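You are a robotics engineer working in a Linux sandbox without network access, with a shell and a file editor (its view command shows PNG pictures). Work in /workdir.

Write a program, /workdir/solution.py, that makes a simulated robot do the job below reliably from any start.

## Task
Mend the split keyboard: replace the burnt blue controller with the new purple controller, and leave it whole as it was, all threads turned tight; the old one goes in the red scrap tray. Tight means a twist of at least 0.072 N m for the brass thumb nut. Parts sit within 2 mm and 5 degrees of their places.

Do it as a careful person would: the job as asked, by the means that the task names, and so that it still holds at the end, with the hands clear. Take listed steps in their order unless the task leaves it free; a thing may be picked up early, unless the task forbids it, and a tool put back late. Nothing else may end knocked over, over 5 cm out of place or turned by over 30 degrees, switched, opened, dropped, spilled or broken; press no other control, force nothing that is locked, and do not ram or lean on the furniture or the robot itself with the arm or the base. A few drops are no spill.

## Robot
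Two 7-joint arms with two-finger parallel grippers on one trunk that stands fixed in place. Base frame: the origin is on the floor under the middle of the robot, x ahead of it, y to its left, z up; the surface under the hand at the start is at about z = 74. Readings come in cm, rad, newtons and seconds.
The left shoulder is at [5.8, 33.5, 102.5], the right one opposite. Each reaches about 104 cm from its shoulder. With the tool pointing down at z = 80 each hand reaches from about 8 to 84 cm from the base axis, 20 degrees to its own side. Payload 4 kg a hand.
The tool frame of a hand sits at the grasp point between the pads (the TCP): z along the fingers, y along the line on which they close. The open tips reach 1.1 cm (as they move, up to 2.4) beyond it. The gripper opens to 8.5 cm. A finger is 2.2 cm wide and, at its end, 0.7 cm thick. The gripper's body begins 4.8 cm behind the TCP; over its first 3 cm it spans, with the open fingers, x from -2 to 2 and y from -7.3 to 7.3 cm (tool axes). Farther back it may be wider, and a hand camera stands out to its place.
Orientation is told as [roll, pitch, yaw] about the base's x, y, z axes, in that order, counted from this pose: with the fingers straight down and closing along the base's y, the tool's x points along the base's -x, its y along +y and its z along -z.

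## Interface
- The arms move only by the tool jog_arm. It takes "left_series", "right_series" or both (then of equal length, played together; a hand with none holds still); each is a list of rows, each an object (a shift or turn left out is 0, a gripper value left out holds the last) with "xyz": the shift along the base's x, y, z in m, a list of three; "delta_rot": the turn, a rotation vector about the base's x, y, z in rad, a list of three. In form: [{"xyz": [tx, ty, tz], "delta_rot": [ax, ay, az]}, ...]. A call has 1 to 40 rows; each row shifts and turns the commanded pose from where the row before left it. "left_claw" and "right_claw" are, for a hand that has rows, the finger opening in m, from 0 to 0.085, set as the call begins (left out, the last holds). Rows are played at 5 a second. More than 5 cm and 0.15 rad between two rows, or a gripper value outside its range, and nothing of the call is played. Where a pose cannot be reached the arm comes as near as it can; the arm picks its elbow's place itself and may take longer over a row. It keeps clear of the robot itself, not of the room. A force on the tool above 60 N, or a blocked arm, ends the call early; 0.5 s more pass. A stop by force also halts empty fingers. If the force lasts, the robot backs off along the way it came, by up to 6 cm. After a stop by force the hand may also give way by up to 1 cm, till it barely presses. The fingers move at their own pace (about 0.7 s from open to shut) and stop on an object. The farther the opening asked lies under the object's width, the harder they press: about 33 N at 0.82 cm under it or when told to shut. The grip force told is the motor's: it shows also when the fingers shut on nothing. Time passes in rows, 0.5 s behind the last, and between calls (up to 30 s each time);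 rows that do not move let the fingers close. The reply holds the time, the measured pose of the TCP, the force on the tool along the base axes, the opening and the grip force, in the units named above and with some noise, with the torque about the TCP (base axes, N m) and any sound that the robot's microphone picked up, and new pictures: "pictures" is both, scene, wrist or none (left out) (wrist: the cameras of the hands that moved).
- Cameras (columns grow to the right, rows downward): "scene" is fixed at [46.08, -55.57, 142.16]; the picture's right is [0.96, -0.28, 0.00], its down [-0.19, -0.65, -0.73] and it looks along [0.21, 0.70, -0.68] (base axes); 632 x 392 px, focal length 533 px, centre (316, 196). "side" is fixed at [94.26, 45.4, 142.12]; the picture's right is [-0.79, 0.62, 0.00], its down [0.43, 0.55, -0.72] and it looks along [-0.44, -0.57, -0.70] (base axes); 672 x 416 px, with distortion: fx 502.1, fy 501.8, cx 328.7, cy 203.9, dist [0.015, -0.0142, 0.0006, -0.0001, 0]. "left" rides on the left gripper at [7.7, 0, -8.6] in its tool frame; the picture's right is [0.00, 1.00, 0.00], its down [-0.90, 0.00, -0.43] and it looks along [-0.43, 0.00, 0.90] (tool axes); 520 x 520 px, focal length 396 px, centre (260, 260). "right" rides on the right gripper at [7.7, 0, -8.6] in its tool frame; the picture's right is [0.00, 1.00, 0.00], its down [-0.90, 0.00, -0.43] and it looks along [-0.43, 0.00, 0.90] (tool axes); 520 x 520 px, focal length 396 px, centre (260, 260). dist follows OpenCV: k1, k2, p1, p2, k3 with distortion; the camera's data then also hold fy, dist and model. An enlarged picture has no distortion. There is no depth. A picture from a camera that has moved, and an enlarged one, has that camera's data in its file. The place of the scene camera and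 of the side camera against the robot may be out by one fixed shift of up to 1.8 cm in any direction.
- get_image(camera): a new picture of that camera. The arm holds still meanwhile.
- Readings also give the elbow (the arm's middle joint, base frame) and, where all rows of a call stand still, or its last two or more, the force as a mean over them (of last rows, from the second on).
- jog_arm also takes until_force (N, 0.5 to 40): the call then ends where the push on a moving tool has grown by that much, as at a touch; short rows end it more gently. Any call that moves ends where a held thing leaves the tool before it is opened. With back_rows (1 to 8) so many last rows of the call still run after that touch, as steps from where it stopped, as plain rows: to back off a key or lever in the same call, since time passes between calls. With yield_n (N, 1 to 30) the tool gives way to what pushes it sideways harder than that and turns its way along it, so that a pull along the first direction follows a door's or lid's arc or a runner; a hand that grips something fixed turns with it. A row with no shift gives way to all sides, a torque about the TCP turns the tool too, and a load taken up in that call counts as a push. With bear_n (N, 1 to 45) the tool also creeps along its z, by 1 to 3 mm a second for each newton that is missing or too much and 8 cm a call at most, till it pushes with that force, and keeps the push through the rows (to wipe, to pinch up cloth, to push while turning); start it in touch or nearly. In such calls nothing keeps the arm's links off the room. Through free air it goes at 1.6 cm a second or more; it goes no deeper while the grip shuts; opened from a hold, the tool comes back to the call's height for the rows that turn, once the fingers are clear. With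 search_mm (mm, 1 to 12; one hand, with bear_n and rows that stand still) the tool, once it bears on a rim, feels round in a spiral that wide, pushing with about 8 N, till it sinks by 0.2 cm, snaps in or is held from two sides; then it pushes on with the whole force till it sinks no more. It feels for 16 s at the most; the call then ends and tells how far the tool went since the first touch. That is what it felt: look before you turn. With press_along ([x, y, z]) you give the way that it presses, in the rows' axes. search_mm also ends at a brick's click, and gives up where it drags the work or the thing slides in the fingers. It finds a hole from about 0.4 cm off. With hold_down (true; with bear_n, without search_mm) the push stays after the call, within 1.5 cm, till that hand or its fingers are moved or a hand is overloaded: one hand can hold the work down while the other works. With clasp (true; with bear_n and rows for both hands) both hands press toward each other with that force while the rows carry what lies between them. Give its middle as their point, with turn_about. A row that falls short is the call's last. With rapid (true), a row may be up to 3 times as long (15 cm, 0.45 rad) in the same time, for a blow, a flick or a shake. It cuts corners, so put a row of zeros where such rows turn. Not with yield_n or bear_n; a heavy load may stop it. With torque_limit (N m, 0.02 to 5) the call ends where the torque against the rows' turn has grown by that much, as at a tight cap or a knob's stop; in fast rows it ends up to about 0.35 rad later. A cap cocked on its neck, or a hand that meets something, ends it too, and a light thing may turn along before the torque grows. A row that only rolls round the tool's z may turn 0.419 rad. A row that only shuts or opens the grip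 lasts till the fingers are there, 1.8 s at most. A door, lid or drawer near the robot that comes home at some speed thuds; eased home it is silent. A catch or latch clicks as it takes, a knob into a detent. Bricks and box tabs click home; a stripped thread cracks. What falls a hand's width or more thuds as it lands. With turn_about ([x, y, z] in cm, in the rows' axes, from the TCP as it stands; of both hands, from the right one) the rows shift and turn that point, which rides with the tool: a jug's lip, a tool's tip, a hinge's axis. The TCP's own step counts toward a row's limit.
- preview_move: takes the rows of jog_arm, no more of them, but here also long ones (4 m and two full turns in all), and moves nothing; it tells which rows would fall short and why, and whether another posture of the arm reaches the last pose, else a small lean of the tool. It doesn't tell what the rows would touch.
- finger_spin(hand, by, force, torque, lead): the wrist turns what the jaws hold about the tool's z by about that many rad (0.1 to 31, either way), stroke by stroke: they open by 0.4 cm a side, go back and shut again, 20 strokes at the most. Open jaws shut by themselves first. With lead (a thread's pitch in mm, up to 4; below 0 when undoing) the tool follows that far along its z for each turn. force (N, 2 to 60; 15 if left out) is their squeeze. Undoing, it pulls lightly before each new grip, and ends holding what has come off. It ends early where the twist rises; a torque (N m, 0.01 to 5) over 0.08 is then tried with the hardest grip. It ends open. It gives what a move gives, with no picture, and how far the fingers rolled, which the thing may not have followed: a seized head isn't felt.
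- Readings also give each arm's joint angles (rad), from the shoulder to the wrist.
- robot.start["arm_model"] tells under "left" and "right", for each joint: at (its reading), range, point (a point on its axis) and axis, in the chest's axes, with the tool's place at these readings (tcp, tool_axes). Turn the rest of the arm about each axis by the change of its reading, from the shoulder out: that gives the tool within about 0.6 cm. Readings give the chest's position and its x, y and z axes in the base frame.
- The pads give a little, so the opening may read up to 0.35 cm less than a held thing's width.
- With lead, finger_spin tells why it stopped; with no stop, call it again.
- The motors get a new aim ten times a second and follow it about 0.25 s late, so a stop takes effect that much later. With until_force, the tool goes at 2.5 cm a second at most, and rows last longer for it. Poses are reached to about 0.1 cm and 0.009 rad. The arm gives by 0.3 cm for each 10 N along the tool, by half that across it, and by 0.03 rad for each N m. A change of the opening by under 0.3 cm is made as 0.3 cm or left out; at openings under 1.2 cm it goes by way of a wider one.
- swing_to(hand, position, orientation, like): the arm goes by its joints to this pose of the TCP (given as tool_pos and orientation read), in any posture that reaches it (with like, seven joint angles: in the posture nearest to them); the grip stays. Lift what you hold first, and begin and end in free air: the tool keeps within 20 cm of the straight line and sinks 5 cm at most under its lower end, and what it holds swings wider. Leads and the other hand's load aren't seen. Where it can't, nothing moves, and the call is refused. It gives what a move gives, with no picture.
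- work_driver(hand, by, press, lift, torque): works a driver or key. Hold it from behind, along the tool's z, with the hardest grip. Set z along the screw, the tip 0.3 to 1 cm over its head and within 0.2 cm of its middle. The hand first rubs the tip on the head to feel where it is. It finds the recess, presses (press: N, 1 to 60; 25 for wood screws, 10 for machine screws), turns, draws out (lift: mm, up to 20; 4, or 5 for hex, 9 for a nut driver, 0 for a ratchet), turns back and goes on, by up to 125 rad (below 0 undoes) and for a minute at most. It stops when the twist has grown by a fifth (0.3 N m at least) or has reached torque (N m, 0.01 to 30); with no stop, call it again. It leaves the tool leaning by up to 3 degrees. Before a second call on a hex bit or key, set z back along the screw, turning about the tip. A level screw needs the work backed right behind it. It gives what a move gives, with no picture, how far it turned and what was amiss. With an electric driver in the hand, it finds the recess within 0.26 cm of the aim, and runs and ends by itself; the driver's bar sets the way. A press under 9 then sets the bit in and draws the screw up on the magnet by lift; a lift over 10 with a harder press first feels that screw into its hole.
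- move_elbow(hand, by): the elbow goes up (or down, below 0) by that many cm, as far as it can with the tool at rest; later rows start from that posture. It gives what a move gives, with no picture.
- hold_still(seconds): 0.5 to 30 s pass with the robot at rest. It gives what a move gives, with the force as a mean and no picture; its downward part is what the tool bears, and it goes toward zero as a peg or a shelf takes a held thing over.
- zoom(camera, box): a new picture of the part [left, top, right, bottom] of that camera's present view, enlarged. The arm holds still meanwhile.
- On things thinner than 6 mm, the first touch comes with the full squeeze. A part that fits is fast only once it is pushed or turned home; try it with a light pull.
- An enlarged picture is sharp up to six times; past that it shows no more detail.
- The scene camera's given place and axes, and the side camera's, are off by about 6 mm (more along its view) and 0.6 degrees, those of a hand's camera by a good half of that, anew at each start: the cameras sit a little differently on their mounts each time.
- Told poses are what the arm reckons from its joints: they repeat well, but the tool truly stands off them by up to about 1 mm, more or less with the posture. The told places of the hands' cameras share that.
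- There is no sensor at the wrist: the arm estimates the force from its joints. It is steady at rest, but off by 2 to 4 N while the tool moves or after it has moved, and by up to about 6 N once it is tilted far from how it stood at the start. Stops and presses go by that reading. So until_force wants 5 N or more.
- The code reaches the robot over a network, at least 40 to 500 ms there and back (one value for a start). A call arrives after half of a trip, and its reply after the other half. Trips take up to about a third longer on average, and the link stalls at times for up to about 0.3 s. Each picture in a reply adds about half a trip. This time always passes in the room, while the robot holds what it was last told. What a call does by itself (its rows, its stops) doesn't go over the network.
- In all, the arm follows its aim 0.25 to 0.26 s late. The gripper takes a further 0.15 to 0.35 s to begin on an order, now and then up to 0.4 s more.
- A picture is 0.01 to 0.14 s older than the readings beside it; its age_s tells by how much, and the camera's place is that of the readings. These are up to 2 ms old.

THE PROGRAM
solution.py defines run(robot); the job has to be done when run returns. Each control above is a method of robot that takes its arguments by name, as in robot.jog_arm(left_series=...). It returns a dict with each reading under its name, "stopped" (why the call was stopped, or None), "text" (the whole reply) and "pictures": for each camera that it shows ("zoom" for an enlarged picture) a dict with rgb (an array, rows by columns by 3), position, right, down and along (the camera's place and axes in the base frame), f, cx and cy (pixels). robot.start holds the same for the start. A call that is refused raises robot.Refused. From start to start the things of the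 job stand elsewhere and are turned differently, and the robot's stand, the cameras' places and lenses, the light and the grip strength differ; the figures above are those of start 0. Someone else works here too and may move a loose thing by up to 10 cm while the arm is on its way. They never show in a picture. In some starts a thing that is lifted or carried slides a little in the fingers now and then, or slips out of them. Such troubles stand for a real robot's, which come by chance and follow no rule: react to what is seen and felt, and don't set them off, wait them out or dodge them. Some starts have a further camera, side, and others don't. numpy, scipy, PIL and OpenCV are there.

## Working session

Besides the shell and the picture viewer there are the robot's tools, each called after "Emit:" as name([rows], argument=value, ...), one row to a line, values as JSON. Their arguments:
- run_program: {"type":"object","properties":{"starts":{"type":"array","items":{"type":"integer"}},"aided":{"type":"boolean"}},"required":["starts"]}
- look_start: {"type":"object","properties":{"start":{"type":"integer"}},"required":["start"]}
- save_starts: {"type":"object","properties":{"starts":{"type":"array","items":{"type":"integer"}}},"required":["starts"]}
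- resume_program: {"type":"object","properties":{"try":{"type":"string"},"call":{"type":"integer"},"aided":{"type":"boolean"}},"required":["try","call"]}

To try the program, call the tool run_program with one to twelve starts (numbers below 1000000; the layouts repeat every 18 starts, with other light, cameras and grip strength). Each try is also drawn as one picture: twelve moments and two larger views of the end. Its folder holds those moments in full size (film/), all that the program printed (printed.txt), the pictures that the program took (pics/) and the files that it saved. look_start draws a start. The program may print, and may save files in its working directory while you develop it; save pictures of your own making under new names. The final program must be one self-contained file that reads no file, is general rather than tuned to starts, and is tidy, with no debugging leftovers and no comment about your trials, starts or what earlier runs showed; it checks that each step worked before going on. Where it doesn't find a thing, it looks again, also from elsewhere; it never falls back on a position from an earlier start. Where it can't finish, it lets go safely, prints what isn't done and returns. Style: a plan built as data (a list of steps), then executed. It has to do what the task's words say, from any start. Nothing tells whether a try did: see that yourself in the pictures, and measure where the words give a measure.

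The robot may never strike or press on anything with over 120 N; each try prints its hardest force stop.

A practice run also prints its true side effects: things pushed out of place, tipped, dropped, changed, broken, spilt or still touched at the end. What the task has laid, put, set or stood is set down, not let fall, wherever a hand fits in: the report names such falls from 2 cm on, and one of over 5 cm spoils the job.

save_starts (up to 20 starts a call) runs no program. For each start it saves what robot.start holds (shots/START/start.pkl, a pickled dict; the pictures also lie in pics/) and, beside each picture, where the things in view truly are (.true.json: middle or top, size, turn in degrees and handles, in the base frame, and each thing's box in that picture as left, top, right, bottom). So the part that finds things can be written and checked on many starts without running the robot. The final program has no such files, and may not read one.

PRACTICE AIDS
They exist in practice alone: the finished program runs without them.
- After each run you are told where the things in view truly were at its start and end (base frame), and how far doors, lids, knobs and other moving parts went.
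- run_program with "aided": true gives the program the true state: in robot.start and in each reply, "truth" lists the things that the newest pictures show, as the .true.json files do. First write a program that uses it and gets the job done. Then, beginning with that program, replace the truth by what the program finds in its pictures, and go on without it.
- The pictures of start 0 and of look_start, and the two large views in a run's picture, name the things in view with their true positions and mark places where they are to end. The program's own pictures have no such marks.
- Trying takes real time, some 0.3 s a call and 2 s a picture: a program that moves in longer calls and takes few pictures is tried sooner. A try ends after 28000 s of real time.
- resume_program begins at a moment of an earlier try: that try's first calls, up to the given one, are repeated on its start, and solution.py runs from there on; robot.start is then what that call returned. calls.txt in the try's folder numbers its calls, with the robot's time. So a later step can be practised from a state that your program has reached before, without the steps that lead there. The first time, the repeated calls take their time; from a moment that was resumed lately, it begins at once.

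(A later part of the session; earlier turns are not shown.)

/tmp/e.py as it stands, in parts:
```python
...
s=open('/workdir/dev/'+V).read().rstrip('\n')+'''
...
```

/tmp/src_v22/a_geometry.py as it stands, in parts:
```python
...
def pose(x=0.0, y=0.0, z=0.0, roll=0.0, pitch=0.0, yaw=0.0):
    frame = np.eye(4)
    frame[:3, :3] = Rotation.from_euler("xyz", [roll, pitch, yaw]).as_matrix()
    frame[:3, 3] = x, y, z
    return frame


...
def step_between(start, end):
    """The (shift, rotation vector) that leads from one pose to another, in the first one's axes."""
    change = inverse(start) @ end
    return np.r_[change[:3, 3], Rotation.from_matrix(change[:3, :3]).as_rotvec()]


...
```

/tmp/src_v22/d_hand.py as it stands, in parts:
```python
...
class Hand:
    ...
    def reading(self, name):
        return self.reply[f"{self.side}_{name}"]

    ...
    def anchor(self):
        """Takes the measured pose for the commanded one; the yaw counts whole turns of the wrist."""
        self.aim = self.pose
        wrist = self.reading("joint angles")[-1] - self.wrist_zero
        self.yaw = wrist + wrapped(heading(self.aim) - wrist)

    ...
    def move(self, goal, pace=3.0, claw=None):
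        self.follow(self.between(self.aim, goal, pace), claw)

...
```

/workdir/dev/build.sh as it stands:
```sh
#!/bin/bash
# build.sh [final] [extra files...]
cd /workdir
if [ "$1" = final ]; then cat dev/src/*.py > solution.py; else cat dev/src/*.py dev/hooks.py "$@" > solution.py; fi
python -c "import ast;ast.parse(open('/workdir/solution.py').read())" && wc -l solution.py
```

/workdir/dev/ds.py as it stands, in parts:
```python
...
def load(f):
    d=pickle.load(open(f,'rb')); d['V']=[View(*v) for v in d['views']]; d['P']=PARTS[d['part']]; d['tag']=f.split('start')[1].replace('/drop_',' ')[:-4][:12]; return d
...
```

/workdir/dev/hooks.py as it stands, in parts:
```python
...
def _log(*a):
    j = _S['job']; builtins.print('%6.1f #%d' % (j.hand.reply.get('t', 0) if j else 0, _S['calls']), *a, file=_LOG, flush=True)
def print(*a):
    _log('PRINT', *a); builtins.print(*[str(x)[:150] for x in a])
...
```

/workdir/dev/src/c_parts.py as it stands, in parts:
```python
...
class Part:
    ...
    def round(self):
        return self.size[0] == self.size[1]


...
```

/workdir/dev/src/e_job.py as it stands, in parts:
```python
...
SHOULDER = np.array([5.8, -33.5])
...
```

```bash
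cd /workdir && grep -E "PREV|TOUCH|ENV|STOP|Error" runs/026_start35/log.txt | cut -c1-260
```

```text
 359.7 #99 PREV -40 every row is in reach
 373.0 #102 TOUCH -40 True over finger level -0.05 [ 57.99  -41.99   76.62    0.286 -40.107  -9.683] [0.0, 0.28, -0.34] [-0.73, 1.018, -0.789, 2.238, 2.534, 0.831, 0.935] [31.99, -57.2, 124.99]
 374.9 #104 PREV -45 every row is in reach
 385.9 #107 TOUCH -45 True over finger level -0.02 [ 57.99  -42.02   76.57   -0.63  -44.92   -8.709] [-0.17, 0.08, -0.43] [-0.74, 1.089, -0.794, 2.292, 2.677, 0.99, 0.874] [32.92, -58.6, 122.4]
 387.8 #109 PREV -50 every row is in reach
 398.8 #112 TOUCH -50 True over finger level -0.03 [ 57.95  -41.9    76.48    0.516 -50.019  -9.511] [-0.42, 0.24, -0.4] [-0.749, 1.171, -0.78, 2.34, 2.82, 1.147, 0.813] [33.81, -59.81, 119.3]
 400.8 #114 PREV -55 every row is in reach
 411.7 #117 TOUCH -55 True over finger level -0.04 [ 58.03  -42.08   76.36   -0.229 -55.119  -8.995] [-0.14, 0.15, -0.44] [-0.74, 1.251, -0.742, 2.372, 2.951, 1.307, 0.782] [34.9, -60.41, 116.1]
 413.6 #119 PREV -60 every row is in reach
 423.4 #122 TOUCH -60 True over finger level 0.94 [ 58.03  -41.97   77.21    0.    -59.187  -9.167] [-0.17, 0.21, -0.42] [-0.733, 1.295, -0.719, 2.4, 3.037, 1.422, 0.763] [35.52, -60.52, 114.41]
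 425.3 #124 PREV 0 every row is in reach
 438.2 #127 TOUCH 0 True over finger level -0.02 [ 58.04  -42.     76.5    -0.286  -0.802  -9.397] [-0.18, 0.21, 0.14] [-0.649, 1.056, -0.899, 1.545, 0.946, 1.005, 2.447] [34.49, -55.59, 123.61]
 440.2 #129 PREV 55 every row is in reach
 457.2 #132 TOUCH 55 True over finger level -0.02 [ 57.97  -42.04   76.38    0.     55.233 170.684] [-0.09, 0.28, -0.38] [-0.752, 1.267, -0.759, 2.375, -0.19, -1.319, 0.801] [34.71, -60.9, 115.5]
 459.2 #134 PREV 62 every row is in reach
 470.1 #137 TOUCH 62 True over finger level -0.01 [ 58.05  -41.96   76.21    0.     61.879 170.627] [0.0, 0.1, -0.54] [-0.703, 1.351, -0.649, 2.395, -0.017, -1.513, 0.721] [36.81, -60.0, 111.99]
 472.1 #139 PREV 68 every row is in reach
 483.0 #142 TOUCH 68 True over finger level -0.03 [ 58.03  -42.     76.01    0.229  67.895 171.028] [-0.05, 0.18, -0.72] [-0.648, 1.422, -0.529, 2.389, 0.126, -1.682, 0.651] [38.79, -58.5, 109.1]
 485.0 #144 PREV 73 every row is in reach
 494.9 #147 TOUCH 73 True over finger level 0.78 [ 57.98  -42.02   76.65   -0.115  72.708 170.57 ] [0.02, 0.2, -0.62] [-0.63, 1.475, -0.482, 2.384, 0.215, -1.801, 0.642] [39.51, -58.12, 106.8]
 496.8 #149 PREV 78 every row is in reach
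 505.0 #152 TOUCH 78 True over finger level 1.87 [ 57.97  -42.     77.56    0.     78.381 170.913] [0.07, 0.3, -0.61] [-0.613, 1.531, -0.433, 2.363, 0.314, -1.923, 0.646] [40.11, -57.6, 104.38]
 516.2 #185 ENV 50 -15 [(0, 50), (45, 65), (90, 65), (135, 50), (180, 35), (-135, 65), (-90, 65), (-45, 65)]
 516.2 #213 ENV 62 -30 [(0, 65), (45, 65), (90, 65), (135, 35), (180, 20), (-135, 35), (-90, 65), (-45, 65)]
 516.2 #236 ENV 73 -20 [(0, 65), (45, 65), (90, 50), (135, 0), (180, 0), (-135, 0), (-90, 50), (-45, 65)]
 516.2 #259 ENV 74 -34 [(0, 65), (45, 65), (90, 50), (135, 0), (180, 0), (-135, 0), (-90, 65), (-45, 65)]
 516.2 #282 ENV 62 5 [(0, 65), (45, 65), (90, 50), (135, 0), (180, 0), (-135, 0), (-90, 50), (-45, 65)]
```

```bash
cd /workdir && cat > /tmp/go.py <<'E'
def go(j):
    h=j.hand
    _log([ (x['range']) for x in j.robot.r.hold_still(seconds=0.5).get('arm_model',{}).get('right',{}).get('joints',[])])
    def mv(tag,g):
        h.move(g,pace=3); m=step_between(g,h.pose); _log('Q',tag,np.round(h.reading('joint angles'),2),'yaw %.2f'%h.yaw,'miss %.2f %.2f'%(np.linalg.norm(m[:3]),np.linalg.norm(m[3:])))
    for place in ((58,-42),(55,-15),(70,-25)):
        away=np.array(place)-SHOULDER; b=np.arctan2(away[1],away[0]); P=lambda yaw,p: pose(*place,j.table+12,yaw=b+yaw,pitch=np.radians(p))
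        for tag,g in (('up0',P(0,0)),('down49',P(0,-49)),('up63 direct',P(-np.pi,63)),('up0 direct',P(0,0)),
                      ('turn',P(-np.pi,0)),('up63',P(-np.pi,63)),('back',P(-np.pi,0)),('up0',P(0,0)),
                      ('side',P(-np.pi/2,0)),('side63',P(-np.pi/2,63)),('up63 direct',P(-np.pi,63)),('up0 direct',P(0,0)),
                      ('side-49',P(-np.pi/2,-49)),('up63 direct',P(-np.pi,63)),('up0 direct',P(0,0))):
            mv(str(place)+tag,g)
        if h.reading('joint angles')[5]<0:
            r=j.robot.swing_to(hand='right',position=[*place,j.table+20],orientation=[0,0,0],like=[-0.452,0.468,-0.949,1.559,0.387,1.318,2.595]); h.reply=r; h.anchor(); _log('SWING',h.reading('joint angles'),r['text'][:200])
E
python dev/mkresume.py 024_start35 95 && dev/build.sh /tmp/r.py /tmp/go.py; python - <<'E'
import pickle,glob
f=glob.glob('/workdir/shots/*/start.pkl')[0]; s=pickle.load(open(f,'rb')); m=s['arm_model']['right']; print(type(m), list(m) if isinstance(m,dict) else len(m)); print(str(m)[:900])
E
```

```text
take off the far thumb nut
1334 solution.py
<class 'dict'> ['at', 'range', 'point', 'axis', 'slides', 'tcp', 'tool_axes']
{'at': [-0.65886, 0.58765, -1.37357, 1.48283, 0.57526, 1.53449, 2.44259], 'range': [[-3.05433, 3.05433], [-2.19911, 2.19911], [-3.05433, 3.05433], [0.03491, 2.53073], [-3.05433, 3.05433], [-2.04204, 2.04204], [-3.05433, 3.05433]], 'point': [[6.0, -33.0, -12.84], [5.67, -33.43, 0.0], [14.5, -41.07, 17.51], [23.39, -47.8, 35.36], [39.0, -33.98, 34.98], [47.09, -27.15, 34.61], [47.1, -27.13, 17.86]], 'axis': [[0.0, 0.0, 1.0], [0.6123, 0.7906, 0.0], [-0.4384, 0.3395, -0.8322], [-0.5253, 0.6546, 0.5437], [-0.765, -0.643, 0.0351], [-0.6434, 0.7655, -0.0001], [-0.0009, -0.0007, 1.0]], 'slides': [False, False, False, False, False, False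, False], 'tcp': [47.11, -27.12, 3.66], 'tool_axes': [[-1.0, 0.0001, -0.0009], [0.0001, 1.0, 0.0007], [0.0009, 0.0007, -1.0]]}
```

Emit:
resume_program(try="024_start35", call=95)

```text
start 35: the program ran to its end; ended at 626 s after 51 calls; force stops 0; side effects: none; picture: runs/027_start35/film.png
truly, at the start (base frame, cm): green acrylic guard middle [55.2, -0.2, 77.6], turned -90.0 degrees; new purple controller middle [55.8, -12.8, 75.0], turned -103.0 degrees; red display module middle [55.4, -0.2, 76.8], turned -90.0 degrees; brass thumb nut middle [58.4, -1.5, 78.3], turned -90.0 degrees; brass thumb nut middle [52.0, 1.1, 78.3], turned -90.0 degrees; burnt blue controller middle [56.0, -0.2, 75.9], turned -90.0 degrees; scrap top [56.9, 26.1, 74.4], turned -113.0 degrees; beige spares tray middle [57.8, -19.5, 74.6], turned -103.0 degrees; split keyboard half middle [54.0, 5.0, 76.3], turned -90.0 degrees; red scrap tray middle [56.9, 26.1, 75.1], turned -113.0 degrees; split keyboard leaflet middle [85.1, 5.8, 87.3], turned -95.0 degrees; yellow duster middle [54.3, 55.7, 76.7], its own corners [[56.0, 51.5, 74.5], [65.8, 55.3, 74.5], [58.3, 49.2, 74.5], [43.0, 56.3, 74.1]], 25% lying open
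truly, at the end (base frame, cm): green acrylic guard middle [55.3, -0.2, 77.6], turned -90.0 degrees; new purple controller middle [55.8, -12.8, 75.0], turned -103.0 degrees; red display module middle [55.5, -0.2, 76.8], turned -90.0 degrees; brass thumb nut middle [63.0, -14.6, 74.9], turned -88.0 degrees; burnt blue controller middle [56.1, -0.2, 75.9], turned -90.0 degrees; scrap top [56.9, 26.1, 74.4], turned -113.0 degrees; beige spares tray middle [57.8, -19.5, 74.6], turned -103.0 degrees; split keyboard leaflet middle [85.1, 5.8, 87.3], turned -95.0 degrees; split keyboard half middle [54.0, 5.0, 76.3], turned -90.0 degrees; yellow duster middle [54.3, 55.7, 76.7], its own corners [[56.0, 51.5, 74.5], [65.8, 55.3, 74.5], [58.3, 49.2, 74.5], [43.0, 56.3, 74.1]], 25% lying open
```

```bash
cd /workdir && grep -E " Q |SWING|STOP|Error" runs/027_start35/log.txt | cut -c12-200
```

```text
Q (58, -42)up0 [-0.68  0.92 -0.97  1.46  0.78  1.18  2.57] yaw -0.16 miss 0.07 0.00
Q (58, -42)down49 [-0.83  0.86 -0.94  2.34  2.53  0.89  0.91] yaw -0.16 miss 0.05 0.00
 Q (58, -42)up63 direct [-0.58  0.92 -0.53  2.48 -0.13 -1.3   0.44] yaw -3.30 miss 0.02 0.00
 Q (58, -42)up0 direct [-0.78  1.22 -1.49  1.46  1.22  1.53  2.32] yaw -0.16 miss 0.09 0.01
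 Q (58, -42)turn [-0.68  0.93 -0.98  1.45  0.79  1.19 -0.58] yaw -3.30 miss 0.05 0.01
 Q (58, -42)up63 [-0.84  1.14 -0.95  2.48  2.88  1.38 -2.28] yaw -3.30 miss 0.04 0.01
 Q (58, -42)back [-0.71  0.98 -1.08  1.45  0.88  1.25 -0.63] yaw -3.30 miss 0.09 0.01
 Q (58, -42)up0 [-0.78  1.26 -1.55  1.45  1.26  1.59  2.31] yaw -0.16 miss 0.06 0.00
 Q (58, -42)side [-0.76  1.14 -1.36  1.44  1.11  1.44  0.81] yaw -1.73 miss 0.04 0.01
 Q (58, -42)side63 [-1.14  1.72 -1.72  1.23  0.69  1.4   1.39] yaw -1.73 miss 0.07 0.00
 Q (58, -42)up63 direct [-0.57  0.91 -0.52  2.48 -0.13 -1.29  0.43] yaw -3.30 miss 0.04 0.01
 Q (58, -42)up0 direct [-0.78  1.22 -1.49  1.46  1.22  1.53  2.33] yaw -0.16 miss 0.08 0.01
 Q (58, -42)side-49 [-0.14  1.11 -0.82  1.33  1.3   1.79  0.53] yaw -1.73 miss 0.09 0.01
 Q (58, -42)up63 direct [-0.04  0.82  0.22  2.5   0.1  -1.27 -0.15] yaw -3.30 miss 0.11 0.01
 Q (58, -42)up0 direct [ 0.13  0.73  0.52  1.49  2.75 -1.02  0.33] yaw -0.16 miss 0.10 0.01
 SWING [-0.679, 0.822, -1.021, 1.342, 0.693, 1.349, 2.8] t: 446.7
 Q (55, -15)up0 [-0.15  0.91 -0.98  1.47  0.79  1.18  2.55] yaw 0.36 miss 0.08 0.01
 Q (55, -15)down49 [-0.31  0.85 -0.94  2.35  2.54  0.89  0.9 ] yaw 0.36 miss 0.03 0.00
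 Q (55, -15)up63 direct [-0.05  0.92 -0.54  2.5  -0.14 -1.33  0.45] yaw -2.78 miss 0.09 0.01
 Q (55, -15)up0 direct [-0.26  1.21 -1.48  1.47  1.2   1.52  2.33] yaw 0.36 miss 0.02 0.01
 Q (55, -15)turn [-0.15  0.9  -0.95  1.48  0.76  1.16 -0.56] yaw -2.78 miss 0.02 0.00
 Q (55, -15)up63 [-0.32  1.17 -0.96  2.5   2.89  1.43 -2.26] yaw -2.78 miss 0.08 0.01
 Q (55, -15)back [-0.2   0.98 -1.11  1.48  0.9   1.25 -0.65] yaw -2.78 miss 0.05 0.01
 Q (55, -15)up0 [-0.26  1.27 -1.57  1.48  1.27  1.6   2.29] yaw 0.36 miss 0.03 0.01
 Q (55, -15)side [-0.25  1.14 -1.38  1.47  1.12  1.44  0.79] yaw -1.21 miss 0.03 0.01
 Q (55, -15)side63 [-0.62  1.73 -1.73  1.25  0.7   1.4   1.38] yaw -1.21 miss 0.02 0.01
 Q (55, -15)up63 direct [ 0.04  0.89 -0.39  2.51 -0.08 -1.32  0.32] yaw -2.78 miss 0.09 0.01
 Q (55, -15)up0 direct [-0.26  1.26 -1.55  1.47  1.26  1.58  2.3 ] yaw 0.36 miss 0.04 0.01
 Q (55, -15)side-49 [ 0.39  1.1  -0.79  1.35  1.28  1.77  0.52] yaw -1.21 miss 0.05 0.01
 Q (55, -15)up63 direct [ 0.48  0.83  0.21  2.52  0.09 -1.31 -0.14] yaw -2.78 miss 0.08 0.01
 Q (55, -15)up0 direct [ 0.65  0.72  0.5   1.51  2.76 -1.01  0.32] yaw 0.36 miss 0.08 0.01
 SWING [-0.126, 0.766, -0.918, 1.37, 0.611, 1.3, 2.325] t: 536.5
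 Q (70, -25)up0 [-0.16  1.1  -0.84  0.88  0.74  1.4   2.81] yaw 0.13 miss 0.03 0.01
 Q (70, -25)down49 [-0.46  0.94 -0.9   1.96  2.37  0.69  1.19] yaw 0.13 miss 0.04 0.00
 Q (70, -25)up63 direct [-0.14  0.87 -0.35  2.12 -0.11 -0.92  0.32] yaw -3.01 miss 0.12 0.00
 Q (70, -25)up0 direct [-0.23  1.23 -1.25  0.89  1.1   1.55  2.68] yaw 0.13 miss 0.13 0.00
 Q (70, -25)turn [-0.15  1.09 -0.83  0.89  0.73  1.4  -0.33] yaw -3.01 miss 0.06 0.01
 Q (70, -25)up63 [-0.57  1.23 -1.09  2.1   2.78  1.1  -2.  ] yaw -3.01 miss 0.12 0.01
 Q (70, -25)back [-0.19  1.13 -0.98  0.89  0.86  1.44 -0.38] yaw -3.01 miss 0.09 0.01
 Q (70, -25)up0 [-0.24  1.26 -1.33  0.89  1.18  1.59  2.66] yaw 0.13 miss 0.03 0.01
 Q (70, -25)side [-0.22  1.2  -1.17  0.88  1.04  1.52  1.14] yaw -1.44 miss 0.07 0.01
 Q (70, -25)side63 [-0.5   1.63 -1.6   0.57  0.53  1.61  1.64] yaw -1.44 miss 0.06 0.01
 Q (70, -25)up63 direct [-0.21  0.89 -0.45  2.11 -0.15 -0.93  0.43] yaw -3.01 miss 0.09 0.01
 Q (70, -25)up0 direct [-0.23  1.23 -1.25  0.88  1.11  1.56  2.69] yaw 0.13 miss 0.09 0.01
 Q (70, -25)side-49 [ 0.28  1.27 -0.66  0.74  1.35  1.78  0.95] yaw -1.44 miss 0.05 0.01
 Q (70, -25)up63 direct [ 0.41  0.86  0.42  2.13  0.18 -0.93 -0.38] yaw -3.01 miss 0.12 0.01
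 Q (70, -25)up0 direct [ 0.32  0.99  0.53  0.92  2.69 -1.32  0.25] yaw 0.13 miss 0.08 0.01
 SWING [-0.185, 1.148, -1.295, 0.738, 1.089, 1.705, 2.613] t: 625.5
```

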